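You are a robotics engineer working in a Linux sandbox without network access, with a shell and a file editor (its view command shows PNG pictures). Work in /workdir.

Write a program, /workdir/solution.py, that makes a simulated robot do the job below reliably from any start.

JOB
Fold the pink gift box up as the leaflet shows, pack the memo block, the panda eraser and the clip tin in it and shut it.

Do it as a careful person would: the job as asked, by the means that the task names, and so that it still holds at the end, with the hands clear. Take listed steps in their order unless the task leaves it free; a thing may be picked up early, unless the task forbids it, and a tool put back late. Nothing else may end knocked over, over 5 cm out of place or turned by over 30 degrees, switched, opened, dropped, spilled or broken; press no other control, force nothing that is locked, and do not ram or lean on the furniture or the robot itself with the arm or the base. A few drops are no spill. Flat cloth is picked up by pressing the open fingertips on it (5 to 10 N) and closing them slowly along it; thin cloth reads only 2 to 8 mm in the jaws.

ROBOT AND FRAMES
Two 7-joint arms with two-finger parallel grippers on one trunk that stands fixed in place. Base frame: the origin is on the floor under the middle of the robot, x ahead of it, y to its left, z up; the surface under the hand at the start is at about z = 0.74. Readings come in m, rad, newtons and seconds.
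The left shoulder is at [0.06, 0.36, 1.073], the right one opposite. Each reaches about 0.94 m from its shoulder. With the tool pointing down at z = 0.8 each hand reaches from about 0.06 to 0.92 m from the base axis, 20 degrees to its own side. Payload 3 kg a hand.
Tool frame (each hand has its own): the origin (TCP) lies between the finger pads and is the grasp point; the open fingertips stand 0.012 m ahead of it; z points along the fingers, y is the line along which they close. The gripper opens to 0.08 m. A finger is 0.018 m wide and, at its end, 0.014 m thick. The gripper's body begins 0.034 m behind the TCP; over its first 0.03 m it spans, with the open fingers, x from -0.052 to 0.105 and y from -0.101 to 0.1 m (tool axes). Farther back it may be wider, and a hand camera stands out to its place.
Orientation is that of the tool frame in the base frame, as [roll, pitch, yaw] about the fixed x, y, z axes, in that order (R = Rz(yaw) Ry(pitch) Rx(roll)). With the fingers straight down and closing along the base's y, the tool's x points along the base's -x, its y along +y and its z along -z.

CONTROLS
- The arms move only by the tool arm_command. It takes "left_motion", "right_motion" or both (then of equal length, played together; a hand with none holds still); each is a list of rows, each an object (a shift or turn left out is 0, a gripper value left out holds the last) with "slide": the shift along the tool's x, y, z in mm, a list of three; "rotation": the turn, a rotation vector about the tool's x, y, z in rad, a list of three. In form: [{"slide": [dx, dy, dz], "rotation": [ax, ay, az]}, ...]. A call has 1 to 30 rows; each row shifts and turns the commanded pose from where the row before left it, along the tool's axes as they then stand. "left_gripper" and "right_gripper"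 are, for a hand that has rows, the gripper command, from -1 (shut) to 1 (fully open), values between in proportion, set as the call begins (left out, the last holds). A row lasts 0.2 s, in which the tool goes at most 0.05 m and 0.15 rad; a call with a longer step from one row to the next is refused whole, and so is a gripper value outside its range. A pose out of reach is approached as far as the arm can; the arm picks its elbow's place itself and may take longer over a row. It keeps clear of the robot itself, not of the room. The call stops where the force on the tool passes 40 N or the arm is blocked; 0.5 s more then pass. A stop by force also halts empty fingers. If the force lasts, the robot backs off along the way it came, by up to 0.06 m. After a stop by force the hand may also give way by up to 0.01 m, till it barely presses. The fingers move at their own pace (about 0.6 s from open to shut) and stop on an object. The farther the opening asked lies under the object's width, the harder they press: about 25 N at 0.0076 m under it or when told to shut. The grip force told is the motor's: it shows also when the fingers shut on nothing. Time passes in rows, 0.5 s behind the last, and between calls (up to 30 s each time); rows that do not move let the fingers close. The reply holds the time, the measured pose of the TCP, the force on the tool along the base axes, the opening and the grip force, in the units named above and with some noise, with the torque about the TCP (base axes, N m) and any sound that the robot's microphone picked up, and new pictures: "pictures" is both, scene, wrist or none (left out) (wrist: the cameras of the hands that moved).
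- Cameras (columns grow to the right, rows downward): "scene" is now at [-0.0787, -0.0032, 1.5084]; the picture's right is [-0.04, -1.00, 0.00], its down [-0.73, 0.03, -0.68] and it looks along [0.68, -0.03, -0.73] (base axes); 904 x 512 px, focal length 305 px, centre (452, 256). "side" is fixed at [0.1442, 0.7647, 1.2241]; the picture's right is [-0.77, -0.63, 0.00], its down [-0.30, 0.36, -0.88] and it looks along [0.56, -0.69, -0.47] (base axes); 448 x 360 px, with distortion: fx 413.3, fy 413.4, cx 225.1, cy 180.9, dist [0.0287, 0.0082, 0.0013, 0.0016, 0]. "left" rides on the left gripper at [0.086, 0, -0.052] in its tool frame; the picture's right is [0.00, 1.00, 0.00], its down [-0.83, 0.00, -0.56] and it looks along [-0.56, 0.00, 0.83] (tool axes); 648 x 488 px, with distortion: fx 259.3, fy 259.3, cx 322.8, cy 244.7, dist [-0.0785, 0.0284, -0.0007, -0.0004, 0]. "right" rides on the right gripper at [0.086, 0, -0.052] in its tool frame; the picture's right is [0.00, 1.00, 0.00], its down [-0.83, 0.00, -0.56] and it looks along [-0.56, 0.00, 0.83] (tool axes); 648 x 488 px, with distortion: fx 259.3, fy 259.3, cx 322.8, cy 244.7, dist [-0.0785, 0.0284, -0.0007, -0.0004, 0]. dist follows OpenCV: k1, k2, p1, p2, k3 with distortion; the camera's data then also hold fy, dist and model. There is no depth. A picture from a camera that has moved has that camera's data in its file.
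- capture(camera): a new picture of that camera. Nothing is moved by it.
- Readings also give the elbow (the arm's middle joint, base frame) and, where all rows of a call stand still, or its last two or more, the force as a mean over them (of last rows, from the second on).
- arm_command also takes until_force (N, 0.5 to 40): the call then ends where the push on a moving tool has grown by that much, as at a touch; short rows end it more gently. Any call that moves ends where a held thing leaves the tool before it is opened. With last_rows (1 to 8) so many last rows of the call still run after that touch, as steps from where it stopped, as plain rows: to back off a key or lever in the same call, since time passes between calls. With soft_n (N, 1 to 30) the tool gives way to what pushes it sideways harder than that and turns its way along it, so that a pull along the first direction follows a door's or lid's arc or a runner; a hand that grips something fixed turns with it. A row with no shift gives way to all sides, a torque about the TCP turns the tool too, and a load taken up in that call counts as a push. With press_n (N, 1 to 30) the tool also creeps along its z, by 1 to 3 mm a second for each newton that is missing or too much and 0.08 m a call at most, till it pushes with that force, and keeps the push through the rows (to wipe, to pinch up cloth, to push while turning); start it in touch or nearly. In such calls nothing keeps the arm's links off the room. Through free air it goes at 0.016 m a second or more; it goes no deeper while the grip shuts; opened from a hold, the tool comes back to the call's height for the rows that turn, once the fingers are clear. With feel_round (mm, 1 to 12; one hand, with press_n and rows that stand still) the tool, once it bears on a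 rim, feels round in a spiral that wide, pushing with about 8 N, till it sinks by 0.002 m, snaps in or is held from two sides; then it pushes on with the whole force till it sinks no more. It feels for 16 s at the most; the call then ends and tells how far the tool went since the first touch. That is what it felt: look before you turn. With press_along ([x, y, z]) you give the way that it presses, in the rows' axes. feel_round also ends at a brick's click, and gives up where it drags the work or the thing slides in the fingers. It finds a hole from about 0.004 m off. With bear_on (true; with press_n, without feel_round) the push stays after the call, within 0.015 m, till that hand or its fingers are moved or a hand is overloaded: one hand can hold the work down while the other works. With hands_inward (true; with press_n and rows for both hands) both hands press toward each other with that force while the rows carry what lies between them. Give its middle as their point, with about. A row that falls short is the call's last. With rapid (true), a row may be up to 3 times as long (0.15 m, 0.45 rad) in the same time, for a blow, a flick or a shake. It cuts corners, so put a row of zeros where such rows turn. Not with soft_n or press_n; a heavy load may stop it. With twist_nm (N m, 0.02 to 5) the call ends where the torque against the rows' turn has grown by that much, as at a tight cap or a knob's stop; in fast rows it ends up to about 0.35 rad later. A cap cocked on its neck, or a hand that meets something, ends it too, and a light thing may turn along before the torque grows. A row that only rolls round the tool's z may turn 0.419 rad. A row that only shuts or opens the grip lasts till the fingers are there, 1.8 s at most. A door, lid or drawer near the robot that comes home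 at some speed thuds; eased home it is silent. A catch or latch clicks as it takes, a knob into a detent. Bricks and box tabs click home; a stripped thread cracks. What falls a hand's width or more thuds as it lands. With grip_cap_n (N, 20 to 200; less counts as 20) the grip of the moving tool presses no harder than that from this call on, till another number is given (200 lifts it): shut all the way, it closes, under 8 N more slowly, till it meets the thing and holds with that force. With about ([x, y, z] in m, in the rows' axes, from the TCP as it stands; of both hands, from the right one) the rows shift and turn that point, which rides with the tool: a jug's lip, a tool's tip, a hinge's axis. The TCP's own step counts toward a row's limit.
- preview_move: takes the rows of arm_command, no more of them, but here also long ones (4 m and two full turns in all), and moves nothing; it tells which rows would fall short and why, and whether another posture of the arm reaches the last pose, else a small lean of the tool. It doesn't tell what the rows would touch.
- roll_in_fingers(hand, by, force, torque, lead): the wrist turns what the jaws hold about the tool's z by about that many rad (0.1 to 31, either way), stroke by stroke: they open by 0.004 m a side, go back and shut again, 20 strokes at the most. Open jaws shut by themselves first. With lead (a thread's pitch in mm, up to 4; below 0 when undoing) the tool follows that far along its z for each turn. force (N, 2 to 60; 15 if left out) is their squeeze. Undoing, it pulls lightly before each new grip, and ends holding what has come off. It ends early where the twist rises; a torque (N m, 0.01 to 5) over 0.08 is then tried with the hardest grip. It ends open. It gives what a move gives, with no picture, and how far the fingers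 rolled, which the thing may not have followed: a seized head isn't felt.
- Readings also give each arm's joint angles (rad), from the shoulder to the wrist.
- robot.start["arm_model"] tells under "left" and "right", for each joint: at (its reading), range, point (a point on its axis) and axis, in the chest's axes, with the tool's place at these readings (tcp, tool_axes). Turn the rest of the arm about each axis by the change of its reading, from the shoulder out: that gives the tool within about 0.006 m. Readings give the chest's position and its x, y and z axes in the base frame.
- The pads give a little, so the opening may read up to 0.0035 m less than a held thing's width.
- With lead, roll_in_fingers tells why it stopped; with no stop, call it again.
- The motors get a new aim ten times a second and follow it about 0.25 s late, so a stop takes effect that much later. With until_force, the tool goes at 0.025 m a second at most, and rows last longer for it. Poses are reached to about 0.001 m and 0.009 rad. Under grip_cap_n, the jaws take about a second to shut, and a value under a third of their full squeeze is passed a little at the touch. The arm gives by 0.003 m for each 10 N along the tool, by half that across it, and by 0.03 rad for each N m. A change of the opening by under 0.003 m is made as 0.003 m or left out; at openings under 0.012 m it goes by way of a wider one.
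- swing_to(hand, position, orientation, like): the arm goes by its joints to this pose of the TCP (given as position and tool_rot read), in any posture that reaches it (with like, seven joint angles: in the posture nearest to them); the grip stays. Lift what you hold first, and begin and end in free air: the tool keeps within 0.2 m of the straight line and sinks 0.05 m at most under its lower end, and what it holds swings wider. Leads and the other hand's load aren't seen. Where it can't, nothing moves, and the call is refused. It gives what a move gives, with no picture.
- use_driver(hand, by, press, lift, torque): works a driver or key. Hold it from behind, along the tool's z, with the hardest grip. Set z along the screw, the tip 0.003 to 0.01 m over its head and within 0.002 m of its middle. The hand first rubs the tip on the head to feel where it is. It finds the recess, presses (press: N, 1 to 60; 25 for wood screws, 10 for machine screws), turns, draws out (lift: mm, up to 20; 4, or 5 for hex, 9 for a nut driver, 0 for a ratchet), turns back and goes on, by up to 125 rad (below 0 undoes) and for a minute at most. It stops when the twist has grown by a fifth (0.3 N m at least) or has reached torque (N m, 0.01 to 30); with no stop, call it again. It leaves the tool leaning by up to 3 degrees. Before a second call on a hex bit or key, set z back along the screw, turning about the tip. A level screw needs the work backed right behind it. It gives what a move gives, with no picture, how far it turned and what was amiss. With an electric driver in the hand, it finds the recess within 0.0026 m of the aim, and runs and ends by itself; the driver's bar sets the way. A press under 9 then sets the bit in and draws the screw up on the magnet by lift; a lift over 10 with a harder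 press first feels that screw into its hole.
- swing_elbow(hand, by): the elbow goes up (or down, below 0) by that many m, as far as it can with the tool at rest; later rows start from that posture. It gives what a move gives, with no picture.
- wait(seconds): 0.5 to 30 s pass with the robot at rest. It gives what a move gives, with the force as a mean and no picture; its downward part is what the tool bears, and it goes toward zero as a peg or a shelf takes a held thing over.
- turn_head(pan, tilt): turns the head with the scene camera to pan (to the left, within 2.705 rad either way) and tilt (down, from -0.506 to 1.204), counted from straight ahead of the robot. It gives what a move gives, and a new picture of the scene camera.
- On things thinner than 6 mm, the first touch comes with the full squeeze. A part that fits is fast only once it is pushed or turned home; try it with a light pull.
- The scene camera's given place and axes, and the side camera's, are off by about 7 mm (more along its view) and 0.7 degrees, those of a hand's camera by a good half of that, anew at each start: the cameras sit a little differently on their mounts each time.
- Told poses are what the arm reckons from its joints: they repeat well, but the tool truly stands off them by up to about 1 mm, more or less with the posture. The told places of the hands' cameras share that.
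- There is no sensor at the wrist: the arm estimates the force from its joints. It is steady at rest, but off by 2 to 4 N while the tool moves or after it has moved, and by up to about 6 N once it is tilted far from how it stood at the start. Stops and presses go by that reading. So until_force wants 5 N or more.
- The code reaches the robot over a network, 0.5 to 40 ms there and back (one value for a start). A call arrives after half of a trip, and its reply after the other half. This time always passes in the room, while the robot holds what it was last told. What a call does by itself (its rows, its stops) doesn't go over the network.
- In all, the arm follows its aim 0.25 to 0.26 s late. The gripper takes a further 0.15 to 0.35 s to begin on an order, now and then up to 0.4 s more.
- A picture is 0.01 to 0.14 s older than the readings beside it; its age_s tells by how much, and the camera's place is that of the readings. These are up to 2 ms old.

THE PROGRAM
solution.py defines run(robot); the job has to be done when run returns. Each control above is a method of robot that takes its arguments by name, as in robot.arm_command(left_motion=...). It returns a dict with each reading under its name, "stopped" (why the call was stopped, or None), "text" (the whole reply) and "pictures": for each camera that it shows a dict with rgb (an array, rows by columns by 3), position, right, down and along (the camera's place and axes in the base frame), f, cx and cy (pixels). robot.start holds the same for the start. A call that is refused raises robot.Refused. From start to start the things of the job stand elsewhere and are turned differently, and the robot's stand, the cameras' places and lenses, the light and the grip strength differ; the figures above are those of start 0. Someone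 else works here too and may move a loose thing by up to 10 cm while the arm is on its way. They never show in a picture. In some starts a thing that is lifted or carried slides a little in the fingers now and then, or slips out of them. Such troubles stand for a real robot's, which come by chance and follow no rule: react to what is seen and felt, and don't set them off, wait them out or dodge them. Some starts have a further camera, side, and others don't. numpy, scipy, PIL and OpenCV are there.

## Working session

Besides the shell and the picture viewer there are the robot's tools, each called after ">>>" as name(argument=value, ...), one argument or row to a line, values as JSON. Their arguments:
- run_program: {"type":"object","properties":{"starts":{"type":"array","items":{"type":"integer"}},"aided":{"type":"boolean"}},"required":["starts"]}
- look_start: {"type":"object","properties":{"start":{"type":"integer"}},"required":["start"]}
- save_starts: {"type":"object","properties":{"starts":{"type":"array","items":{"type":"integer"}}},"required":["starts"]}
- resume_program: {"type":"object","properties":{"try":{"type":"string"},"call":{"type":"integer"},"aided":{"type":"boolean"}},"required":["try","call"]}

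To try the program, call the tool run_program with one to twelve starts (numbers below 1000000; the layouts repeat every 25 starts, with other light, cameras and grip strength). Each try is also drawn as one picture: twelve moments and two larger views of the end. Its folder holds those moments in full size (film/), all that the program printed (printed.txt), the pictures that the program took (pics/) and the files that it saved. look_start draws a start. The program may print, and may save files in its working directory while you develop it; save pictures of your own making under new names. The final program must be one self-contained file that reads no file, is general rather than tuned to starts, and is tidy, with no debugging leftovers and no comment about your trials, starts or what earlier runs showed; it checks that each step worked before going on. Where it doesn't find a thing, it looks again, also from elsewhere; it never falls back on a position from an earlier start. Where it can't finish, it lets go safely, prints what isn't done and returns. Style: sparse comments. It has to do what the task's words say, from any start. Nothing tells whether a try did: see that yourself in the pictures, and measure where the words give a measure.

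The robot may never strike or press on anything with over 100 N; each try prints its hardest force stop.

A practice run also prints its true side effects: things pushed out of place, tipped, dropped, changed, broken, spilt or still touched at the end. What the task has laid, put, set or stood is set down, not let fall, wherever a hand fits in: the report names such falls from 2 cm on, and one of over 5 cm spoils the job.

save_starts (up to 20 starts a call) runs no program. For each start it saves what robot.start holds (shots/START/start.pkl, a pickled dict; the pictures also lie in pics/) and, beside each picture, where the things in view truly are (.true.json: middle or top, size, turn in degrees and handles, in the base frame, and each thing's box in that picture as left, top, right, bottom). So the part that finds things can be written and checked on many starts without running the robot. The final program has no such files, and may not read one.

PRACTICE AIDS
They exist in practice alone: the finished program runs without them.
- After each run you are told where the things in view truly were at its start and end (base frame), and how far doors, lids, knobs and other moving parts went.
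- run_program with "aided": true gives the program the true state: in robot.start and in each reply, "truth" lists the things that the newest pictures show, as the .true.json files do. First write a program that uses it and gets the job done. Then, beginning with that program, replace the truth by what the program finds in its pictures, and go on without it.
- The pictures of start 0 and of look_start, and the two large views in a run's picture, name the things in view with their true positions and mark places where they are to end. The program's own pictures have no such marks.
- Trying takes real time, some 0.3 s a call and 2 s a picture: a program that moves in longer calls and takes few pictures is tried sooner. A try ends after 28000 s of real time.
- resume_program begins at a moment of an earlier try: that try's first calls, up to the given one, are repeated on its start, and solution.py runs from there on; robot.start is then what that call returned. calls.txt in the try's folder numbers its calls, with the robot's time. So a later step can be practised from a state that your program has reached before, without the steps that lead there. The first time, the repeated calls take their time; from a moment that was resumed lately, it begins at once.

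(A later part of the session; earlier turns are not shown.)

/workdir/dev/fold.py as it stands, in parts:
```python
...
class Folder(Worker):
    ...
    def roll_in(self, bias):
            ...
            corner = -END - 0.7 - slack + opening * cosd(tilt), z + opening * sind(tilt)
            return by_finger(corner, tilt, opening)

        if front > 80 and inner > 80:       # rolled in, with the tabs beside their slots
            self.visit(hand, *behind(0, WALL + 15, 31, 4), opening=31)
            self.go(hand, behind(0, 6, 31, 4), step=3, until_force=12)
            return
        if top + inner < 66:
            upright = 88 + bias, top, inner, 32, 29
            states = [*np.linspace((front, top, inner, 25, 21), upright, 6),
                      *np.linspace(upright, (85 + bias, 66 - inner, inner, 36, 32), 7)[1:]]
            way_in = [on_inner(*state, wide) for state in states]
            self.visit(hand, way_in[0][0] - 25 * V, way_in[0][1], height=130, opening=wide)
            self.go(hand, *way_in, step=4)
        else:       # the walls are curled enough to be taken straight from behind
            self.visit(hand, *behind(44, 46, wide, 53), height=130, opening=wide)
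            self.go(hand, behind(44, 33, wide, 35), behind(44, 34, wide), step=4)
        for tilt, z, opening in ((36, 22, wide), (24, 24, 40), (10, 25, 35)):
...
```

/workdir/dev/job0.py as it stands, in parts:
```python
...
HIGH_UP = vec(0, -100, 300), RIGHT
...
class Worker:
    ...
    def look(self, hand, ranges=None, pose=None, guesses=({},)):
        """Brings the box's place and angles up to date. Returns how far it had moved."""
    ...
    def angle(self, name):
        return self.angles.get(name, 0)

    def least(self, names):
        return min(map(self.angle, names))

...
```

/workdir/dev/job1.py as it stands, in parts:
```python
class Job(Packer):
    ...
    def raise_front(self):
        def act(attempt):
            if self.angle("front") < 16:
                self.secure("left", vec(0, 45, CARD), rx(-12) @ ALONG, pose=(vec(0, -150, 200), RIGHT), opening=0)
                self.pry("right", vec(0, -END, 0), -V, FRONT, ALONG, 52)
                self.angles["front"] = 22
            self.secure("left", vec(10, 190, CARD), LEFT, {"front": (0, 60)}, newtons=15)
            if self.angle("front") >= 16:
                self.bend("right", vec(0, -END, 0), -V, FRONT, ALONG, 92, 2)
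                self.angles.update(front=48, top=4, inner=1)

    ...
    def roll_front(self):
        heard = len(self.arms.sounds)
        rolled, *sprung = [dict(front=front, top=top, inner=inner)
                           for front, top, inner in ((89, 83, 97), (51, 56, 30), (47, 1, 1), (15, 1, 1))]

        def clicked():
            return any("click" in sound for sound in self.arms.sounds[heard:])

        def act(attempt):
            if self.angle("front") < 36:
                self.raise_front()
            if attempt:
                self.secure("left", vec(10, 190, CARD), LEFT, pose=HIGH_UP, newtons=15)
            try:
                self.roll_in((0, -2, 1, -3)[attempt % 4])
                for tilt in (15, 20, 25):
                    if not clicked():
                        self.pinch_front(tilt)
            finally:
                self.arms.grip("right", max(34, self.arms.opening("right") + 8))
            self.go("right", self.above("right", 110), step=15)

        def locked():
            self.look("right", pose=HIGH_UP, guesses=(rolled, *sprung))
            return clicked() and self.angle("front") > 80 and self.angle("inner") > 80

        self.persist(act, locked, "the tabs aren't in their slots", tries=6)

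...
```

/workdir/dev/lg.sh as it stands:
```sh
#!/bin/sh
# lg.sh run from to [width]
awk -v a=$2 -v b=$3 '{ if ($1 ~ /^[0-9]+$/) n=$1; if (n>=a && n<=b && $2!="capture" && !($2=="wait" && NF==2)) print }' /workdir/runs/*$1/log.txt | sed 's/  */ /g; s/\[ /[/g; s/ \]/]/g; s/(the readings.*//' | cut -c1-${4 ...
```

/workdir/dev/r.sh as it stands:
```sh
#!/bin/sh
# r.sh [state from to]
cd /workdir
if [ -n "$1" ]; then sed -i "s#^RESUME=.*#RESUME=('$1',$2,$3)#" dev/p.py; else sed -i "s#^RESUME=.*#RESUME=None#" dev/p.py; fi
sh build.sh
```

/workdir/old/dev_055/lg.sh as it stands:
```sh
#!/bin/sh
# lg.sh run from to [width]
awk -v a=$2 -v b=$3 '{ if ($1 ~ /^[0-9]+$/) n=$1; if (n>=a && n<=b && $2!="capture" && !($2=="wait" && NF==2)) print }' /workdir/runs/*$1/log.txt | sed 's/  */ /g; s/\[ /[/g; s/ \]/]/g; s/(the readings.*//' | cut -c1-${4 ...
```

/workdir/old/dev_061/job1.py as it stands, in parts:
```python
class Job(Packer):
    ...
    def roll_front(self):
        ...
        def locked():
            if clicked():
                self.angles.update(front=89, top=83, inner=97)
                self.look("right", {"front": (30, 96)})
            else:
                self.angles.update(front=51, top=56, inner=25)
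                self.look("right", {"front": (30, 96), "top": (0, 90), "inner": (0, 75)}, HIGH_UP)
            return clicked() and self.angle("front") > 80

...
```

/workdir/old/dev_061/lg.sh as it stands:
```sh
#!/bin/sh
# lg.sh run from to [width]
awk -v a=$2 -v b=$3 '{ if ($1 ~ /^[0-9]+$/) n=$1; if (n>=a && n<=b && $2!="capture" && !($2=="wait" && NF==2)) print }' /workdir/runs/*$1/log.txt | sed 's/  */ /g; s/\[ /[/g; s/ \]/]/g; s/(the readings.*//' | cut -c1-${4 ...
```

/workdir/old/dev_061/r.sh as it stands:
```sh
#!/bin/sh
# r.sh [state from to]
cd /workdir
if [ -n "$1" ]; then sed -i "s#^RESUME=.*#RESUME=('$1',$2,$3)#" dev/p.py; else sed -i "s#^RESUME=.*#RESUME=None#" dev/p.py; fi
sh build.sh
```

>>> resume_program(
  try="063_start75",
  call=231,
  aided=true,
)

```text
start 75: the program ran to its end; ended at 516 s after 41 calls; force stops 0; side effects: gift lid is still touched; picture: runs/067_start75/film.png
truly, at the start (base frame, m): pink gift box middle [0.591, 0.111, 0.741], turned -13.0 degrees; memo block middle [0.663, -0.159, 0.753], turned 112.0 degrees; pink gift box inside top [0.591, 0.113, 0.743], turned -13.0 degrees; panda eraser middle [0.587, -0.185, 0.752], turned 103.0 degrees; clip tin middle [0.746, -0.131, 0.753], turned 109.0 degrees; pink gift box left back ear middle [0.501, 0.239, 0.741], turned to 0.0 degrees (shut 90.0, open 0.0); pink gift box left lid wing middle [0.533, 0.339, 0.741], turned to 0.0 degrees (shut 90.0, open 0.0); pink gift box back wall middle [0.614, 0.215, 0.741], turned to -0.0 degrees (shut 90.0, open 0.0); pink gift box lid middle [0.636, 0.313, 0.741], turned to 0.0 degrees (shut 90.0, open 0.0); pink gift box left side middle [0.478, 0.136, 0.741], turned to 0.0 degrees (shut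 90.0, open 0.0); pink gift box lid flap middle [0.657, 0.407, 0.741], turned to 0.0 degrees (shut 90.0, open 0.0); pink gift box right lid wing middle [0.74, 0.293, 0.741], turned to 0.0 degrees (shut 90.0, open 0.0); pink gift box right back ear middle [0.727, 0.189, 0.741], turned to 0.0 degrees (shut 90.0, open 0.0); blue present tray middle [0.67, -0.157, 0.746], turned 19.0 degrees; pink gift box right side middle [0.704, 0.086, 0.741], turned to 0.0 degrees (shut 90.0, open 0.0); pink gift box left front ear middle [0.454, 0.031, 0.741], turned to -0.0 degrees (shut 90.0, open 0.0)
truly, at the end (base frame, m): pink gift box middle [0.557, 0.183, 0.742], turned 0.0 degrees; memo block middle [0.663, -0.159, 0.753], turned 112.0 degrees; pink gift box inside top [0.557, 0.184, 0.743], turned 0.0 degrees; panda eraser middle [0.587, -0.185, 0.752], turned 103.0 degrees; clip tin middle [0.746, -0.131, 0.753], turned 109.0 degrees; pink gift box lid middle [0.558, 0.39, 0.741], turned to 0.0 degrees (shut 90.0, open 0.0); pink gift box back wall middle [0.557, 0.289, 0.741], turned to -0.0 degrees (shut 90.0, open 0.0); pink gift box right lid wing middle [0.663, 0.393, 0.742], turned to 0.3 degrees (shut 90.0, open 0.0); pink gift box lid flap middle [0.558, 0.486, 0.742], turned to 0.1 degrees (shut 90.0, open 0.0); pink gift box left lid wing middle [0.452, 0.393, 0.742], turned to 0.3 degrees (shut 90.0, open 0.0); pink gift box right back ear middle [0.622, 0.26, 0.767], turned to 91.0 degrees (shut 90.0, open 0.0); pink gift box left back ear middle [0.493, 0.261, 0.767], turned to 90.8 degrees (shut 90.0, open 0.0); pink gift box right side middle [0.649, 0.183, 0.766], turned to 88.8 degrees (shut 90.0, open 0.0); pink gift box left side middle [0.465, 0.183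, 0.766], turned to 88.8 degrees (shut 90.0, open 0.0); pink gift box wall top middle [0.557, 0.104, 0.791], turned to 80.2 degrees (shut 90.0, open 0.0); pink gift box inner wall middle [0.557, 0.108, 0.768], turned to 98.9 degrees (shut 90.0, open 0.0)
truly, parts that move: pink gift box left back ear turns from 90 (shut) to 0 (open) degrees: 0 at the start, -25.9 to 156.2 on the way, 90.8 at the end; pink gift box left lid wing turns from 90 (shut) to 0 (open) degrees: 0 at the start, 0 to 0.3 on the way, 0.3 at the end; pink gift box back wall turns from 90 (shut) to 0 (open) degrees: -0 at the start, -9.2 to 3 on the way, -0 at the end; pink gift box lid turns from 90 (shut) to 0 (open) degrees: 0 at the start, -0.3 to 7.1 on the way, 0 at the end; pink gift box left side turns from 90 (shut) to 0 (open) degrees: 0 at the start, -0.4 to 147.2 on the way, 88.8 at the end; pink gift box lid flap turns from 90 (shut) to 0 (open) degrees: 0 at the start, 0 to 0.1 on the way, 0.1 at the end; pink gift box right lid wing turns from 90 (shut) to 0 (open) degrees: 0 at the start, 0 to 0.3 on the way, 0.3 at the end; pink gift box right back ear turns from 90 (shut) to 0 (open) degrees: 0 at the start, -22.9 to 156.7 on the way, 91 at the end
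all done t=516
```

```bash
cd /workdir; sh dev/lg.sh 067_start75 231 275 140 | sed 's/doubt \[[^]]*\]//' | cut -c1-135; cat dev/fault.py
```

```text
232 r [-0.7 -206.9 62.1] F [-1 1 1] w45 |o17 [1 -1 2] -0 iw=1 wt=1 fw=46 rbe=91 lbe=91 lfe=89 
233 r [0.3 -117.3 90.5] F [1 -3 0] w45 |o15 [1 -1 7] -0 3 iw=2 wt=3 fw=87 bw=3 rfe=90 
234 r [0.1 -78.2 67.4] F [-1 -4 3] w45 |o15 [1 -1 1] -0 wt=46 iw=11 fw=92 lfe=112 rfe=108 bw=-0 
235 r [-0. -72.7 47.9] e[-0. 1.3 3.2] F [0 0 5] w45 |o15 [1 -1 1] -0 wt=81 iw=12 fw=91 lfe=98 rfe=98 ls=88 
236 r [-0.4 -70.9 44.6] e[-0.4 0.9 1.8] F [1 1 3] w41 |o15 [1 -1 1] -0 wt=97 fw=90 lfe=92 rfe=92 ls=90 
237 r [-0.3 -68.5 42.] e[-0.3 0.1 2.4] F [-2 -3 6] w35/2N |o15 [1 -1 1] -0 wt=98 iw=27 rs=90 
238 r [-0.1 -68.9 38.1] e[-0.1 -2.1 8.4] ea4 F [2 0 0] w30/4N |o15 [0 -1 2] -0 iw=39 fw=90 stopped in row 4 (right hand): the held thin
239 r [1.3 -68. 34.] e[1.3 -1.2 4.3] F [-3 -5 9] w30/4N |o14 [1 -1 1] -0 iw=45 rfe=92 lfe=92 
240 r [1.3 -68.2 27.5] e[1.3 -1.4 3.8] F [-1 -4 8] w30/4N |o15 [1 -1 1] -0 iw=51 
241 r [1.3 -68.1 20.9] e[1.3 -1.3 3.2] F [-1 -4 8] w30/4N |o15 [1 -1 1] -0 iw=55 
242 r [1.2 -71.2 20.5] e[1.2 1.8 2.8] F [2 1 4] w25/19N |o15 [0 -1 1] -0 iw=65 fw=89 wt=95 rfe=90 lfe=90 
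243 r [1.2 -71.3 20.5] e[1.2 1.7 2.8] F [1 1 5] w24/18N |o15 [0 -1 1] -0 iw=66 
244 r [0.6 -75.9 21.5] F [-1 -3 2] w17/19N |o14 [0 -1 1] -0 iw=91 wt=78 rs=89 
246 r [0.5 -78.1 21.6] F [0 0 3] w15/19N |o14 [0 -1 3] -0 1 iw=99 l=2 wt=73 bw=-3 
248 r [0.4 -79.9 21.7] F [1 3 3] w14/19N |o18 [0 -1 3] -0 1 fw=90 iw=108 l=4 wt=70 bw=-5 
250 r [0.3 -79.5 20.7] e[0.3 -1.3 2.] F [-2 -2 5] w9/21N |o14 [0 -1 1] -0 l=0 wt=72 bw=-0 
252 r [0.4 -76.1 19.3] F [-1 0 -1] w31 |o14 [0 -1 1] -0 iw=100 wt=79 
254 r [1.3 -76.7 19.1] e[1.3 -3.7 1.4] F [-1 -9 4] w9/24N |o16 [1 1 1] -0 iw=99 wt=81 heard: click, click
255 r [1.3 -76.6 19.1] e[1.3 -3.6 1.4] F [-1 -9 5] w9/24N |o15 [1 1 1] -0 
256 r [0.7 -77. 19.] e[0.7 -1.9 -1.4] F [0 -1 -1] w10/22N |o16 [0 1 3] -0 1 l=4 bw=-5 
258 r [0.3 -77.5 19.4] F [0 1 -3] w11/24N |o16 [0 1 4] -0 2 l=6 bw=-7 
260 r [-0.3 -79.1 19.9] F [0 4 -2] w12/22N |o15 [0 0 4] -0 2 l=6 bw=-8 
262 r [-0.3 -80.6 19.8] e[-0.3 1.9 -0.9] F [1 7 -3] w14/25N |o15 [0 -1 4] -0 2 iw=100 l=7 wt=80 bw=-9 
264 r [0.2 -79.5 20.2] F [-2 0 3] w9/22N |o14 [0 -1 1] -0 l=0 bw=-0 
266 r [0.6 -76.2 19.6] F [-1 0 0] w31 |o16 [0 -1 1] -0 iw=99 
268 r [0.5 -76.3 19.9] F [-1 0 0] w39 |o15 [0 -1 1] -0 
269 r [0.9 -76.1 110.] F [-1 2 0] w39 |o15 [0 -1 2] -0 
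270 r [-0. -99.7 300.1] F [-1 0 -1] w80 |o15 [0 -1 2] -0 ls=89 
FIT v1 right good 166 0.83 at [557.2 184.] -0.2  err [-0. 1.3] -0.2 
FIT v1 right good 121 0.66 at [557.3 181.7] -0.1  err [0.1 -1.] -0.0 
FIT v1 right good 134 0.51 at [556.9 179.6] -0.2  err [-0.3 -3.1] -0.1 
FIT v1 right good 134 0.51 at [556.9 179.6] -0.2  err [-0.3 -3.1] -0.1 
DONE roll_front edge 456.0 goal [552. 180.] tray -47.21931478167288
all done t=516
s=open('/workdir/solution.py').read()
def sub(a,b):
    global s
    assert s.count(a)==1,a
    s=s.replace(a,b)
sub("for extra in (0, 2, 4):","for extra in self.extras():")
sub("""tip(92, 91), tip(88.5, 85), tip(82, 79.5), tip(74.5, 76), tip(63.5 - extra, 75), step=2)""","""*[tip(92, 91), tip(88.5, 85), tip(82, 79.5), tip(74.5, 76), tip(63.5 - extra, 75)][:1 if extra<0 else 9], step=2)""")
sub("""        for z in (18, 12, 6):
""","""        if self.fault('roll'): raise Stuck('injected')
        for z in (18, 12, 6):
""")
sub("""    def retreat(s):
""","""    def fault(s,kind):
        mode=int(1e4*s.spy.start['left_position'][0])%3; done=s.__dict__.setdefault('faults',set())
        if kind in done or kind not in (('roll','local'),('outer',),('roll','outer'))[mode]: return False
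        done.add(kind); say('INJECT',kind); return True
    def extras(s): return (-28,2,4) if s.fault('local') else (-28,) if s.fault('outer') else (0,2,4)
    def retreat(s):
""")
open('/workdir/solution.py','w').write(s)
```

```bash
cd /workdir/dev; python3 - <<'E'
s=open('fold.py').read()
s=s.replace("upright = 88 + bias, top, inner, 32, 29","upright = 88 + bias, top, inner, 32, 31").replace("(front, top, inner, 25, 21)","(front, top, inner, 25, 25)")
open('fold.py','w').write(s)
s=open('job1.py').read()
s=s.replace('''        heard = len(self.arms.sounds)
        rolled,''','''        rolled,''').replace("for sound in self.arms.sounds[heard:])","for sound in self.arms.sounds)")
s=s.replace('''newtons=15)
            try:
                self.roll_in''','''newtons=15)
            self.arms.sounds.clear()
            try:
                self.roll_in''')
s=s.replace('''            self.look("right", pose=HIGH_UP, guesses=(rolled, *sprung))
            return clicked() and self.angle("front") > 80 and self.angle("inner") > 80
''','''            if clicked():
                self.look("right", {"front": (30, 96)}, guesses=[rolled])
                if self.angle("front") > 80:
                    return True
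            self.look("right", pose=HIGH_UP, guesses=[rolled, *sprung])
            return clicked() and self.least(rolled) > 70
''')
open('job1.py','w').write(s)
E
sed -n '/def roll_front/,/def hold_front/p' job1.py; cd ..; sh dev/r.sh
```

```text
    def roll_front(self):
        rolled, *sprung = [dict(front=front, top=top, inner=inner)
                           for front, top, inner in ((89, 83, 97), (51, 56, 30), (47, 1, 1), (15, 1, 1))]

        def clicked():
            return any("click" in sound for sound in self.arms.sounds)

        def act(attempt):
            if self.angle("front") < 36:
                self.raise_front()
            if attempt:
                self.secure("left", vec(10, 190, CARD), LEFT, pose=HIGH_UP, newtons=15)
            self.arms.sounds.clear()
            try:
                self.roll_in((0, -2, 1, -3)[attempt % 4])
                for tilt in (15, 20, 25):
                    if not clicked():
                        self.pinch_front(tilt)
            finally:
                self.arms.grip("right", max(34, self.arms.opening("right") + 8))
            self.go("right", self.above("right", 110), step=15)

        def locked():
            if clicked():
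                self.look("right", {"front": (30, 96)}, guesses=[rolled])
                if self.angle("front") > 80:
                    return True
            self.look("right", pose=HIGH_UP, guesses=[rolled, *sprung])
            return clicked() and self.least(rolled) > 70

        self.persist(act, locked, "the tabs aren't in their slots", tries=6)

    def hold_front(self, pose=OVER_ALL):
```

>>> run_program(
  starts=[79,85,87,90,94,95],
  aided=true,
)

```text
start 79: the program ran to its end; ended at 1064 s after 556 calls; force stops 0; side effects: none; picture: runs/068_start79/film.png
truly, at the start (base frame, m): pink gift box middle [0.549, 0.138, 0.741], turned -31.0 degrees; memo block middle [0.637, -0.169, 0.753], turned 57.0 degrees; pink gift box inside top [0.55, 0.14, 0.743], turned -31.0 degrees; panda eraser middle [0.572, -0.122, 0.752], turned 48.0 degrees; clip tin middle [0.708, -0.22, 0.753], turned 54.0 degrees; pink gift box left side middle [0.45, 0.198, 0.741], turned to 0.0 degrees (shut 90.0, open 0.0); pink gift box left front ear middle [0.394, 0.106, 0.741], turned to -0.0 degrees (shut 90.0, open 0.0); pink gift box left back ear middle [0.505, 0.289, 0.741], turned to 0.0 degrees (shut 90.0, open 0.0); pink gift box front wall middle [0.494, 0.047, 0.741], turned to -0.0 degrees (shut 90.0, open 0.0); pink gift box back wall middle [0.604, 0.229, 0.741], turned to -0.0 degrees (shut 90.0, open 0.0); pink gift box wall top middle [0.48, 0.023, 0.741], turned to -0.0 degrees (shut 90.0, open 0.0); pink gift box inner wall middle [0.466, 0.0, 0.741], turned to 0.0 degrees (shut 90.0, open 0.0); pink gift box right side middle [0.649, 0.078, 0.741], turned to 0.0 degrees (shut 90.0, open 0.0); blue present tray middle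 [0.643, -0.173, 0.746], turned -36.0 degrees; pink gift box right front ear middle [0.593, -0.014, 0.741], turned to -0.0 degrees (shut 90.0, open 0.0); pink gift box right back ear middle [0.703, 0.169, 0.741], turned to 0.0 degrees (shut 90.0, open 0.0)
truly, at the end (base frame, m): pink gift box middle [0.569, 0.079, 0.741], turned 0.0 degrees; memo block middle [0.602, 0.097, 0.752], turned 90.0 degrees; pink gift box inside top [0.569, 0.081, 0.743], turned 0.0 degrees; panda eraser middle [0.568, 0.043, 0.751], turned -178.0 degrees; clip tin middle [0.532, 0.096, 0.752], turned 45.0 degrees; pink gift box wall top middle [0.569, 0.001, 0.791], turned to 80.3 degrees (shut 90.0, open 0.0); pink gift box front wall middle [0.569, -0.003, 0.766], turned to 89.5 degrees (shut 90.0, open 0.0); pink gift box inner wall middle [0.569, 0.004, 0.768], turned to 99.1 degrees (shut 90.0, open 0.0); pink gift box lid flap middle [0.569, 0.009, 0.765], turned to 85.0 degrees (shut 90.0, open 0.0); pink gift box left front ear middle [0.507, 0.0, 0.766], turned to 89.6 degrees (shut 90.0, open 0.0); pink gift box right front ear middle [0.631, 0.001, 0.766], turned to 89.6 degrees (shut 90.0, open 0.0); blue present tray middle [0.643, -0.174, 0.746], turned -36.0 degrees; pink gift box lid middle [0.569, 0.086, 0.788], turned to 94.3 degrees (shut 90.0, open 0.0); pink gift box left lid wing middle [0.481, 0.083, 0.769], turned to 87.9 degrees (shut 90.0, open 0.0); pink gift box left side middle [0.477, 0.079, 0.766], turned to 89.6 degrees (shut 90.0, open 0.0); pink gift box left back ear middle [0.504, 0.157, 0.766], turned to 89.8 degrees (shut 90.0, open 0.0)
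truly, parts that move: pink gift box left side turns from 90 (shut) to 0 (open) degrees: 0 at the start, 0 to 146.3 on the way, 89.6 at the end; pink gift box left front ear turns from 90 (shut) to 0 (open) degrees: -0 at the start, -22.9 to 156.5 on the way, 89.6 at the end; pink gift box left back ear turns from 90 (shut) to 0 (open) degrees: 0 at the start, -23.3 to 156.7 on the way, 89.8 at the end; pink gift box front wall turns from 90 (shut) to 0 (open) degrees: -0 at the start, -1.7 to 91.7 on the way, 89.5 at the end; pink gift box back wall turns from 90 (shut) to 0 (open) degrees: -0 at the start, -6.9 to 90.5 on the way, 87.6 at the end; pink gift box wall top turns from 90 (shut) to 0 (open) degrees: -0 at the start, -0.4 to 98 on the way, 80.3 at the end; pink gift box inner wall turns from 90 (shut) to 0 (open) degrees: 0 at the start, 0 to 109.3 on the way, 99.1 at the end; pink gift box right side turns from 90 (shut) to 0 (open) degrees: 0 at the start, 0 to 145.8 on the way, 89.6 at the end
all done t=1064

start 85: the program ran to its end; ended at 1043 s after 536 calls; force stops 1, the hardest at 40 N; side effects: none; picture: runs/068_start85/film.png
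truly, at the start (base frame, m): pink gift box middle [0.653, 0.103, 0.741], turned 32.0 degrees; memo block middle [0.691, -0.247, 0.753], turned 86.0 degrees; pink gift box inside top [0.652, 0.105, 0.743], turned 32.0 degrees; panda eraser middle [0.611, -0.237, 0.752], turned 77.0 degrees; clip tin middle [0.778, -0.257, 0.753], turned 83.0 degrees; pink gift box back wall middle [0.596, 0.194, 0.741], turned to -0.0 degrees (shut 90.0, open 0.0); pink gift box right side middle [0.751, 0.165, 0.741], turned to -0.0 degrees (shut 90.0, open 0.0); pink gift box right back ear middle [0.695, 0.255, 0.741], turned to 0.0 degrees (shut 90.0, open 0.0); pink gift box left side middle [0.554, 0.042, 0.741], turned to 0.0 degrees (shut 90.0, open 0.0); pink gift box left back ear middle [0.498, 0.132, 0.741], turned to 0.0 degrees (shut 90.0, open 0.0); pink gift box lid middle [0.543, 0.279, 0.741], turned to -0.0 degrees (shut 90.0, open 0.0); pink gift box front wall middle [0.709, 0.013, 0.741], turned to -0.0 degrees (shut 90.0, open 0.0); pink gift box right lid wing middle [0.631, 0.338, 0.741], turned to 0.0 degrees (shut 90.0, open 0.0); blue present tray middle [0.699, -0.248, 0.746], turned -7.0 degrees; pink gift box right front ear middle [0.808, 0.074, 0.741], turned to -0.0 degrees (shut 90.0, open 0.0); pink gift box wall top middle [0.724, -0.01, 0.741], turned to -0.0 degrees (shut 90.0, open 0.0)
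truly, at the end (base frame, m): pink gift box middle [0.609, 0.07, 0.741], turned -1.0 degrees; memo block middle [0.644, 0.086, 0.752], turned 89.0 degrees; pink gift box inside top [0.609, 0.072, 0.743], turned -1.0 degrees; panda eraser middle [0.609, 0.037, 0.751], turned 179.0 degrees; clip tin middle [0.573, 0.088, 0.752], turned 76.0 degrees; pink gift box wall top middle [0.608, -0.008, 0.791], turned to 80.5 degrees (shut 90.0, open 0.0); pink gift box front wall middle [0.608, -0.012, 0.766], turned to 89.5 degrees (shut 90.0, open 0.0); pink gift box inner wall middle [0.608, -0.005, 0.768], turned to 98.6 degrees (shut 90.0, open 0.0); pink gift box lid flap middle [0.608, 0.0, 0.764], turned to 84.9 degrees (shut 90.0, open 0.0); pink gift box right front ear middle [0.671, -0.009, 0.766], turned to 89.6 degrees (shut 90.0, open 0.0); pink gift box left front ear middle [0.546, -0.007, 0.766], turned to 89.6 degrees (shut 90.0, open 0.0); pink gift box lid middle [0.61, 0.077, 0.787], turned to 94.8 degrees (shut 90.0, open 0.0); blue present tray middle [0.699, -0.248, 0.746], turned -7.0 degrees; pink gift box left lid wing middle [0.522, 0.076, 0.768], turned to 87.9 degrees (shut 90.0, open 0.0); pink gift box left side middle [0.518, 0.071, 0.766], turned to 89.7 degrees (shut 90.0, open 0.0); pink gift box left back ear middle [0.546, 0.149, 0.766], turned to 89.8 degrees (shut 90.0, open 0.0)
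truly, parts that move: pink gift box back wall turns from 90 (shut) to 0 (open) degrees: -0 at the start, -8.5 to 90.5 on the way, 87.6 at the end; pink gift box right side turns from 90 (shut) to 0 (open) degrees: -0 at the start, -0 to 145.5 on the way, 89.7 at the end; pink gift box right back ear turns from 90 (shut) to 0 (open) degrees: 0 at the start, -21 to 156.1 on the way, 89.8 at the end; pink gift box left side turns from 90 (shut) to 0 (open) degrees: 0 at the start, 0 to 145.9 on the way, 89.7 at the end; pink gift box left back ear turns from 90 (shut) to 0 (open) degrees: 0 at the start, -22.4 to 156 on the way, 89.8 at the end; pink gift box lid turns from 90 (shut) to 0 (open) degrees: -0 at the start, -2 to 94.8 on the way, 94.8 at the end; pink gift box front wall turns from 90 (shut) to 0 (open) degrees: -0 at the start, -2 to 91.7 on the way, 89.5 at the end; pink gift box right lid wing turns from 90 (shut) to 0 (open) degrees: 0 at the start, 0 to 152.6 on the way, 88.6 at the end
HARD at call 377
RETREAT Stuck('stopped in row 1 (right hand): the force on the tool passed its limit at 40 N (the  call 378
all done t=1043

start 87: the program ran to its end; ended at 1089 s after 573 calls; force stops 1, the hardest at 40 N; side effects: none; picture: runs/068_start87/film.png
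truly, at the start (base frame, m): pink gift box middle [0.719, 0.289, 0.741], turned 9.0 degrees; memo block middle [0.766, -0.13, 0.753], turned -144.0 degrees; pink gift box inside top [0.718, 0.29, 0.743], turned 9.0 degrees; panda eraser middle [0.81, -0.197, 0.752], turned -153.0 degrees; clip tin middle [0.718, -0.057, 0.753], turned -147.0 degrees; pink gift box left back ear middle [0.587, 0.374, 0.741], turned to 0.0 degrees (shut 90.0, open 0.0); pink gift box left side middle [0.604, 0.27, 0.741], turned to 0.0 degrees (shut 90.0, open 0.0); pink gift box left lid wing middle [0.58, 0.479, 0.741], turned to 0.0 degrees (shut 90.0, open 0.0); pink gift box left front ear middle [0.622, 0.164, 0.741], turned to -0.0 degrees (shut 90.0, open 0.0); blue present tray middle [0.762, -0.124, 0.746], turned 123.0 degrees; pink gift box back wall middle [0.701, 0.394, 0.741], turned to -0.0 degrees (shut 90.0, open 0.0); pink gift box lid middle [0.684, 0.493, 0.741], turned to 0.0 degrees (shut 90.0, open 0.0); pink gift box front wall middle [0.736, 0.184, 0.741], turned to -0.0 degrees (shut 90.0, open 0.0)
truly, at the end (base frame, m): pink gift box middle [0.607, 0.161, 0.741], turned 1.0 degrees; memo block middle [0.643, 0.176, 0.752], turned 91.0 degrees; pink gift box inside top [0.607, 0.162, 0.743], turned 1.0 degrees; panda eraser middle [0.609, 0.123, 0.751], turned -180.0 degrees; clip tin middle [0.57, 0.174, 0.752], turned -171.0 degrees; pink gift box wall top middle [0.609, 0.082, 0.791], turned to 79.4 degrees (shut 90.0, open 0.0); pink gift box front wall middle [0.609, 0.079, 0.766], turned to 89.5 degrees (shut 90.0, open 0.0); pink gift box inner wall middle [0.609, 0.086, 0.768], turned to 99.6 degrees (shut 90.0, open 0.0); pink gift box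 lid flap middle [0.608, 0.09, 0.766], turned to 85.5 degrees (shut 90.0, open 0.0); pink gift box left front ear middle [0.546, 0.081, 0.766], turned to 89.6 degrees (shut 90.0, open 0.0); pink gift box right front ear middle [0.671, 0.083, 0.766], turned to 89.6 degrees (shut 90.0, open 0.0); pink gift box lid middle [0.607, 0.168, 0.788], turned to 94.3 degrees (shut 90.0, open 0.0); pink gift box left lid wing middle [0.52, 0.164, 0.769], turned to 88.4 degrees (shut 90.0, open 0.0); pink gift box left side middle [0.516, 0.159, 0.766], turned to 89.6 degrees (shut 90.0, open 0.0); pink gift box left back ear middle [0.542, 0.238, 0.766], turned to 89.8 degrees (shut 90.0, open 0.0); blue present tray middle [0.762, -0.124, 0.746], turned 123.0 degrees
truly, parts that move: pink gift box left back ear turns from 90 (shut) to 0 (open) degrees: 0 at the start, -22.4 to 157.1 on the way, 89.8 at the end; pink gift box left side turns from 90 (shut) to 0 (open) degrees: 0 at the start, 0 to 145.9 on the way, 89.6 at the end; pink gift box left lid wing turns from 90 (shut) to 0 (open) degrees: 0 at the start, -1.7 to 152.1 on the way, 88.4 at the end; pink gift box left front ear turns from 90 (shut) to 0 (open) degrees: -0 at the start, -22.1 to 157.1 on the way, 89.6 at the end; pink gift box back wall turns from 90 (shut) to 0 (open) degrees: -0 at the start, -9.1 to 90.5 on the way, 87.6 at the end; pink gift box lid turns from 90 (shut) to 0 (open) degrees: 0 at the start, -2.5 to 94.3 on the way, 94.3 at the end; pink gift box front wall turns from 90 (shut) to 0 (open) degrees: -0 at the start, -1.2 to 92 on the way, 89.5 at the end; pink gift box inner wall turns from 90 (shut) to 0 (open) degrees: -0 at the start, -0 to 112.8 on the way, 99.6 at the end
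HARD at call 302
RETREAT Stuck('stopped in row 2 (right hand): the force on the tool passed its limit at 40 N (the  call 303
all done t=1089

start 90: the program ran to its end; ended at 1051 s after 550 calls; force stops 0; side effects: none; picture: runs/068_start90/film.png
truly, at the start (base frame, m): pink gift box middle [0.573, -0.025, 0.741], turned 5.0 degrees; memo block middle [0.601, -0.338, 0.753], turned 67.0 degrees; pink gift box inside top [0.572, -0.023, 0.743], turned 5.0 degrees; panda eraser middle [0.529, -0.303, 0.752], turned 58.0 degrees; clip tin middle [0.68, -0.377, 0.753], turned 64.0 degrees; pink gift box left back ear middle [0.448, 0.07, 0.741], turned to 0.0 degrees (shut 90.0, open 0.0); pink gift box back wall middle [0.563, 0.081, 0.741], turned to -0.0 degrees (shut 90.0, open 0.0); pink gift box left lid wing middle [0.448, 0.175, 0.741], turned to 0.0 degrees (shut 90.0, open 0.0); pink gift box left side middle [0.457, -0.035, 0.741], turned to 0.0 degrees (shut 90.0, open 0.0); pink gift box lid middle [0.554, 0.182, 0.741], turned to 0.0 degrees (shut 90.0, open 0.0); pink gift box right back ear middle [0.679, 0.091, 0.741], turned to 0.0 degrees (shut 90.0, open 0.0); pink gift box left front ear middle [0.467, -0.142, 0.741], turned to -0.0 degrees (shut 90.0, open 0.0); pink gift box lid flap middle [0.545, 0.278, 0.741], turned to 0.0 degrees (shut 90.0, open 0.0); pink gift box right lid wing middle [0.659, 0.194, 0.741], turned to 0.0 degrees (shut 90.0, open 0.0); pink gift box right side middle [0.688, -0.014, 0.741], turned to 0.0 degrees (shut 90.0, open 0.0); pink gift box front wall middle [0.582, -0.131, 0.741], turned to -0.0 degrees (shut 90.0, open 0.0)
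truly, at the end (base frame, m): pink gift box middle [0.566, 0.075, 0.741], turned 1.0 degrees; memo block middle [0.602, 0.09, 0.752], turned 89.0 degrees; pink gift box inside top [0.566, 0.077, 0.743], turned 1.0 degrees; panda eraser middle [0.566, 0.042, 0.751], turned 180.0 degrees; clip tin middle [0.53, 0.091, 0.752], turned 66.0 degrees; pink gift box wall top middle [0.567, -0.003, 0.791], turned to 79.7 degrees (shut 90.0, open 0.0); pink gift box front wall middle [0.567, -0.007, 0.766], turned to 89.5 degrees (shut 90.0, open 0.0); pink gift box inner wall middle [0.567, 0.0, 0.768], turned to 99.3 degrees (shut 90.0, open 0.0); pink gift box lid flap middle [0.567, 0.005, 0.764], turned to 84.8 degrees (shut 90.0, open 0.0); pink gift box left front ear middle [0.505, -0.004, 0.766], turned to 89.6 degrees (shut 90.0, open 0.0); pink gift box right front ear middle [0.629, -0.002, 0.766], turned to 89.6 degrees (shut 90.0, open 0.0); pink gift box lid middle [0.566, 0.082, 0.787], turned to 94.8 degrees (shut 90.0, open 0.0); pink gift box left lid wing middle [0.479, 0.079, 0.768], turned to 89.7 degrees (shut 90.0, open 0.0); pink gift box left side middle [0.474, 0.074, 0.766], turned to 89.6 degrees (shut 90.0, open 0.0); pink gift box left back ear middle [0.501, 0.153, 0.766], turned to 89.8 degrees (shut 90.0, open 0.0); pink gift box back wall middle [0.565, 0.158, 0.766], turned to 87.6 degrees (shut 90.0, open 0.0)
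truly, parts that move: pink gift box left back ear turns from 90 (shut) to 0 (open) degrees: 0 at the start, -23.5 to 157.6 on the way, 89.8 at the end; pink gift box back wall turns from 90 (shut) to 0 (open) degrees: -0 at the start, -8.1 to 90.5 on the way, 87.6 at the end; pink gift box left lid wing turns from 90 (shut) to 0 (open) degrees: 0 at the start, 0 to 154.9 on the way, 89.7 at the end; pink gift box left side turns from 90 (shut) to 0 (open) degrees: 0 at the start, 0 to 146.4 on the way, 89.6 at the end; pink gift box lid turns from 90 (shut) to 0 (open) degrees: 0 at the start, -2.2 to 94.8 on the way, 94.8 at the end; pink gift box right back ear turns from 90 (shut) to 0 (open) degrees: 0 at the start, -22.6 to 157.4 on the way, 89.8 at the end; pink gift box left front ear turns from 90 (shut) to 0 (open) degrees: -0 at the start, -23.2 to 157.1 on the way, 89.6 at the end; pink gift box lid flap turns from 90 (shut) to 0 (open) degrees: 0 at the start, 0 to 103.7 on the way, 84.8 at the end
all done t=1051

start 94: the program ran to its end; ended at 1146 s after 597 calls; force stops 2, the hardest at 40 N; side effects: none; picture: runs/068_start94/film.png
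truly, at the start (base frame, m): pink gift box middle [0.635, 0.186, 0.741], turned 14.0 degrees; memo block middle [0.731, -0.164, 0.753], turned -3.0 degrees; pink gift box inside top [0.634, 0.188, 0.743], turned 14.0 degrees; panda eraser middle [0.739, -0.085, 0.752], turned -12.0 degrees; clip tin middle [0.722, -0.252, 0.753], turned -6.0 degrees; blue present tray middle [0.73, -0.172, 0.746], turned -96.0 degrees; pink gift box back wall middle [0.609, 0.289, 0.741], turned to -0.0 degrees (shut 90.0, open 0.0); pink gift box right side middle [0.748, 0.214, 0.741], turned to 0.0 degrees (shut 90.0, open 0.0); pink gift box left side middle [0.522, 0.158, 0.741], turned to 0.0 degrees (shut 90.0, open 0.0); pink gift box front wall middle [0.66, 0.083, 0.741], turned to -0.0 degrees (shut 90.0, open 0.0); pink gift box right back ear middle [0.722, 0.317, 0.741], turned to 0.0 degrees (shut 90.0, open 0.0); pink gift box left back ear middle [0.497, 0.261, 0.741], turned to 0.0 degrees (shut 90.0, open 0.0); pink gift box wall top middle [0.667, 0.056, 0.741], turned to -0.0 degrees (shut 90.0, open 0.0); pink gift box right front ear middle [0.773, 0.11, 0.741], turned to -0.0 degrees (shut 90.0, open 0.0); pink gift box left front ear middle [0.548, 0.054, 0.741], turned to -0.0 degrees (shut 90.0, open 0.0); pink gift box inner wall middle [0.674, 0.029, 0.741], turned to 0.0 degrees (shut 90.0, open 0.0)
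truly, at the end (base frame, m): pink gift box middle [0.563, 0.097, 0.741], turned 0.0 degrees; memo block middle [0.597, 0.114, 0.752], turned -90.0 degrees; pink gift box inside top [0.563, 0.098, 0.743], turned 0.0 degrees; panda eraser middle [0.562, 0.064, 0.751], turned 2.0 degrees; clip tin middle [0.525, 0.114, 0.752], turned -15.0 degrees; pink gift box wall top middle [0.563, 0.018, 0.791], turned to 80.5 degrees (shut 90.0, open 0.0); pink gift box front wall middle [0.563, 0.015, 0.766], turned to 89.5 degrees (shut 90.0, open 0.0); pink gift box inner wall middle [0.563, 0.022, 0.768], turned to 98.6 degrees (shut 90.0, open 0.0); pink gift box lid flap middle [0.563, 0.027, 0.764], turned to 84.9 degrees (shut 90.0, open 0.0); pink gift box left front ear middle [0.501, 0.018, 0.766], turned to 89.6 degrees (shut 90.0, open 0.0); pink gift box right front ear middle [0.625, 0.018, 0.766], turned to 89.6 degrees (shut 90.0, open 0.0); pink gift box lid middle [0.563, 0.104, 0.787], turned to 94.9 degrees (shut 90.0, open 0.0); pink gift box left lid wing middle [0.476, 0.101, 0.768], turned to 89.7 degrees (shut 90.0, open 0.0); pink gift box left side middle [0.471, 0.097, 0.766], turned to 89.7 degrees (shut 90.0, open 0.0); pink gift box left back ear middle [0.499, 0.175, 0.766], turned to 89.8 degrees (shut 90.0, open 0.0); pink gift box back wall middle [0.563, 0.179, 0.766], turned to 87.6 degrees (shut 90.0, open 0.0)
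truly, parts that move: pink gift box back wall turns from 90 (shut) to 0 (open) degrees: -0 at the start, -7.8 to 90.5 on the way, 87.6 at the end; pink gift box right side turns from 90 (shut) to 0 (open) degrees: 0 at the start, 0 to 146.6 on the way, 89.7 at the end; pink gift box left side turns from 90 (shut) to 0 (open) degrees: 0 at the start, 0 to 146.3 on the way, 89.7 at the end; pink gift box front wall turns from 90 (shut) to 0 (open) degrees: -0 at the start, -1.6 to 91.6 on the way, 89.5 at the end; pink gift box right back ear turns from 90 (shut) to 0 (open) degrees: 0 at the start, -24.1 to 156.8 on the way, 89.8 at the end; pink gift box left back ear turns from 90 (shut) to 0 (open) degrees: 0 at the start, -23.3 to 157.6 on the way, 89.8 at the end; pink gift box wall top turns from 90 (shut) to 0 (open) degrees: -0 at the start, -0.5 to 98.4 on the way, 80.5 at the end; pink gift box right front ear turns from 90 (shut) to 0 (open) degrees: -0 at the start, -23.7 to 158.1 on the way, 89.6 at the end
HARD at call 313
RETREAT Stuck('stopped in row 1 (right hand): the force on the tool passed its limit at 40 N (the  call 314
HARD at call 388
RETREAT Stuck('stopped in row 3 (left hand): the force on the tool passed its limit at 40 N (the r call 388
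all done t=1146

start 95: the program ran to its end; ended at 1079 s after 564 calls; force stops 1, the hardest at 40 N; side effects: none; picture: runs/068_start95/film.png
truly, at the start (base frame, m): pink gift box middle [0.603, 0.234, 0.741], turned 3.0 degrees; memo block middle [0.542, -0.084, 0.753], turned 78.0 degrees; pink gift box inside top [0.603, 0.236, 0.743], turned 3.0 degrees; panda eraser middle [0.465, -0.064, 0.752], turned 69.0 degrees; clip tin middle [0.627, -0.107, 0.753], turned 75.0 degrees; blue present tray middle [0.55, -0.086, 0.746], turned -15.0 degrees; pink gift box back wall middle [0.598, 0.341, 0.741], turned to -0.0 degrees (shut 90.0, open 0.0); pink gift box lid middle [0.593, 0.442, 0.741], turned to 0.0 degrees (shut 90.0, open 0.0); pink gift box left back ear middle [0.482, 0.335, 0.741], turned to 0.0 degrees (shut 90.0, open 0.0); pink gift box right back ear middle [0.714, 0.346, 0.741], turned to 0.0 degrees (shut 90.0, open 0.0); pink gift box left lid wing middle [0.487, 0.44, 0.741], turned to 0.0 degrees (shut 90.0, open 0.0); pink gift box right lid wing middle [0.699, 0.45, 0.741], turned to 0.0 degrees (shut 90.0, open 0.0); pink gift box left side middle [0.487, 0.229, 0.741], turned to 0.0 degrees (shut 90.0, open 0.0); pink gift box right side middle [0.719, 0.24, 0.741], turned to 0.0 degrees (shut 90.0, open 0.0); pink gift box lid flap middle [0.589, 0.538, 0.741], turned to 0.0 degrees (shut 90.0, open 0.0); pink gift box front wall middle [0.608, 0.128, 0.741], turned to -0.0 degrees (shut 90.0, open 0.0)
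truly, at the end (base frame, m): pink gift box middle [0.563, 0.136, 0.741], turned -1.0 degrees; memo block middle [0.598, 0.153, 0.752], turned 89.0 degrees; pink gift box inside top [0.563, 0.137, 0.743], turned -1.0 degrees; panda eraser middle [0.561, 0.102, 0.751], turned 179.0 degrees; clip tin middle [0.526, 0.154, 0.752], turned 48.0 degrees; pink gift box wall top middle [0.561, 0.057, 0.791], turned to 79.2 degrees (shut 90.0, open 0.0); blue present tray middle [0.55, -0.086, 0.746], turned -15.0 degrees; pink gift box front wall middle [0.561, 0.054, 0.766], turned to 89.5 degrees (shut 90.0, open 0.0); pink gift box inner wall middle [0.561, 0.061, 0.768], turned to 99.8 degrees (shut 90.0, open 0.0); pink gift box lid flap middle [0.561, 0.066, 0.766], turned to 85.5 degrees (shut 90.0, open 0.0); pink gift box right front ear middle [0.624, 0.056, 0.766], turned to 89.6 degrees (shut 90.0, open 0.0); pink gift box left front ear middle [0.499, 0.058, 0.766], turned to 89.6 degrees (shut 90.0, open 0.0); pink gift box lid middle [0.563, 0.143, 0.788], turned to 94.2 degrees (shut 90.0, open 0.0); pink gift box left lid wing middle [0.475, 0.142, 0.769], turned to 88.3 degrees (shut 90.0, open 0.0); pink gift box left side middle [0.471, 0.137, 0.766], turned to 89.5 degrees (shut 90.0, open 0.0); pink gift box left back ear middle [0.5, 0.215, 0.766], turned to 89.8 degrees (shut 90.0, open 0.0)
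truly, parts that move: pink gift box back wall turns from 90 (shut) to 0 (open) degrees: -0 at the start, -6.8 to 90.6 on the way, 87.6 at the end; pink gift box lid turns from 90 (shut) to 0 (open) degrees: 0 at the start, -0.2 to 94.2 on the way, 94.2 at the end; pink gift box left back ear turns from 90 (shut) to 0 (open) degrees: 0 at the start, -23.5 to 157.9 on the way, 89.8 at the end; pink gift box right back ear turns from 90 (shut) to 0 (open) degrees: 0 at the start, -22.5 to 157.8 on the way, 89.8 at the end; pink gift box left lid wing turns from 90 (shut) to 0 (open) degrees: 0 at the start, 0 to 151.8 on the way, 88.3 at the end; pink gift box right lid wing turns from 90 (shut) to 0 (open) degrees: 0 at the start, 0 to 152.6 on the way, 88.6 at the end; pink gift box left side turns from 90 (shut) to 0 (open) degrees: 0 at the start, 0 to 146.4 on the way, 89.5 at the end; pink gift box right side turns from 90 (shut) to 0 (open) degrees: 0 at the start, 0 to 146 on the way, 89.5 at the end
HARD at call 304
RETREAT Stuck('stopped in row 1 (right hand): the force on the tool passed its limit at 40 N (the  call 305
all done t=1079
```

```bash
cd /workdir; ls; ls dev; wc -l dev/*.py; cat dev/final.sh; cat dev/lg.sh; ls runs 2>/dev/null | tail
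```

```text
__pycache__
build.sh
dev
dev_old
joints.txt
log.txt
old
pics
runs
shots
solution.py
start0
base0.py
base1.py
clear.py
core.py
dbg.py
ev.py
fault.py
final.sh
fold.py
job0.py
job1.py
kin.py
lg.sh
lib.py
m.py
main.py
maps.py
p.py
p_full.py
p_main.py
pack.py
r.sh
see.py
shape.py
sw.py
t1.py
t10.py
t11.py
t12.py
t13.py
t14.py
t15.py
t16.py
t17.py
t18.py
t19.py
t2.py
t20.py
t21.py
t22.py
t23.py
t24.py
t25.py
t26.py
t27.py
t3.py
t4.py
t5.py
t6.py
t7.py
t8.py
t9.py
v.py
    25 dev/base0.py
    65 dev/base1.py
    25 dev/clear.py
   178 dev/core.py
    77 dev/dbg.py
    13 dev/ev.py
    20 dev/fault.py
   225 dev/fold.py
   257 dev/job0.py
   219 dev/job1.py
    48 dev/kin.py
    20 dev/lib.py
    15 dev/m.py
    24 dev/main.py
    21 dev/maps.py
    10 dev/p.py
    44 dev/p_full.py
    10 dev/p_main.py
   147 dev/pack.py
   263 dev/see.py
    91 dev/shape.py
    12 dev/sw.py
    17 dev/t1.py
    16 dev/t10.py
    11 dev/t11.py
    17 dev/t12.py
    10 dev/t13.py
    20 dev/t14.py
    17 dev/t15.py
    18 dev/t16.py
    14 dev/t17.py
    10 dev/t18.py
    15 dev/t19.py
    17 dev/t2.py
     7 dev/t20.py
    12 dev/t21.py
     9 dev/t22.py
    11 dev/t23.py
    13 dev/t24.py
    22 dev/t25.py
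     6 dev/t26.py
    14 dev/t27.py
    12 dev/t3.py
    18 dev/t4.py
    13 dev/t5.py
    14 dev/t6.py
     3 dev/t7.py
    19 dev/t8.py
     7 dev/t9.py
     8 dev/v.py
  2179 total
#!/bin/sh
cd /workdir/dev; cat core.py shape.py see.py job0.py fold.py pack.py job1.py main.py > ../solution.py; cd ..; python3 -m py_compile solution.py; python3 -m pyflakes solution.py 2>/dev/null; wc -l solution.py
#!/bin/sh
# lg.sh run from to [width]
awk -v a=$2 -v b=$3 '{ if ($1 ~ /^[0-9]+$/) n=$1; if (n>=a && n<=b && $2!="capture" && !($2=="wait" && NF==2)) print }' /workdir/runs/*$1/log.txt | sed 's/  */ /g; s/\[ /[/g; s/ \]/]/g; s/(the readings.*//' | cut -c1-${4:-170}
064_start82
065_start75
066_start63
067_start75
068_start79
068_start85
068_start87
068_start90
068_start94
068_start95
```

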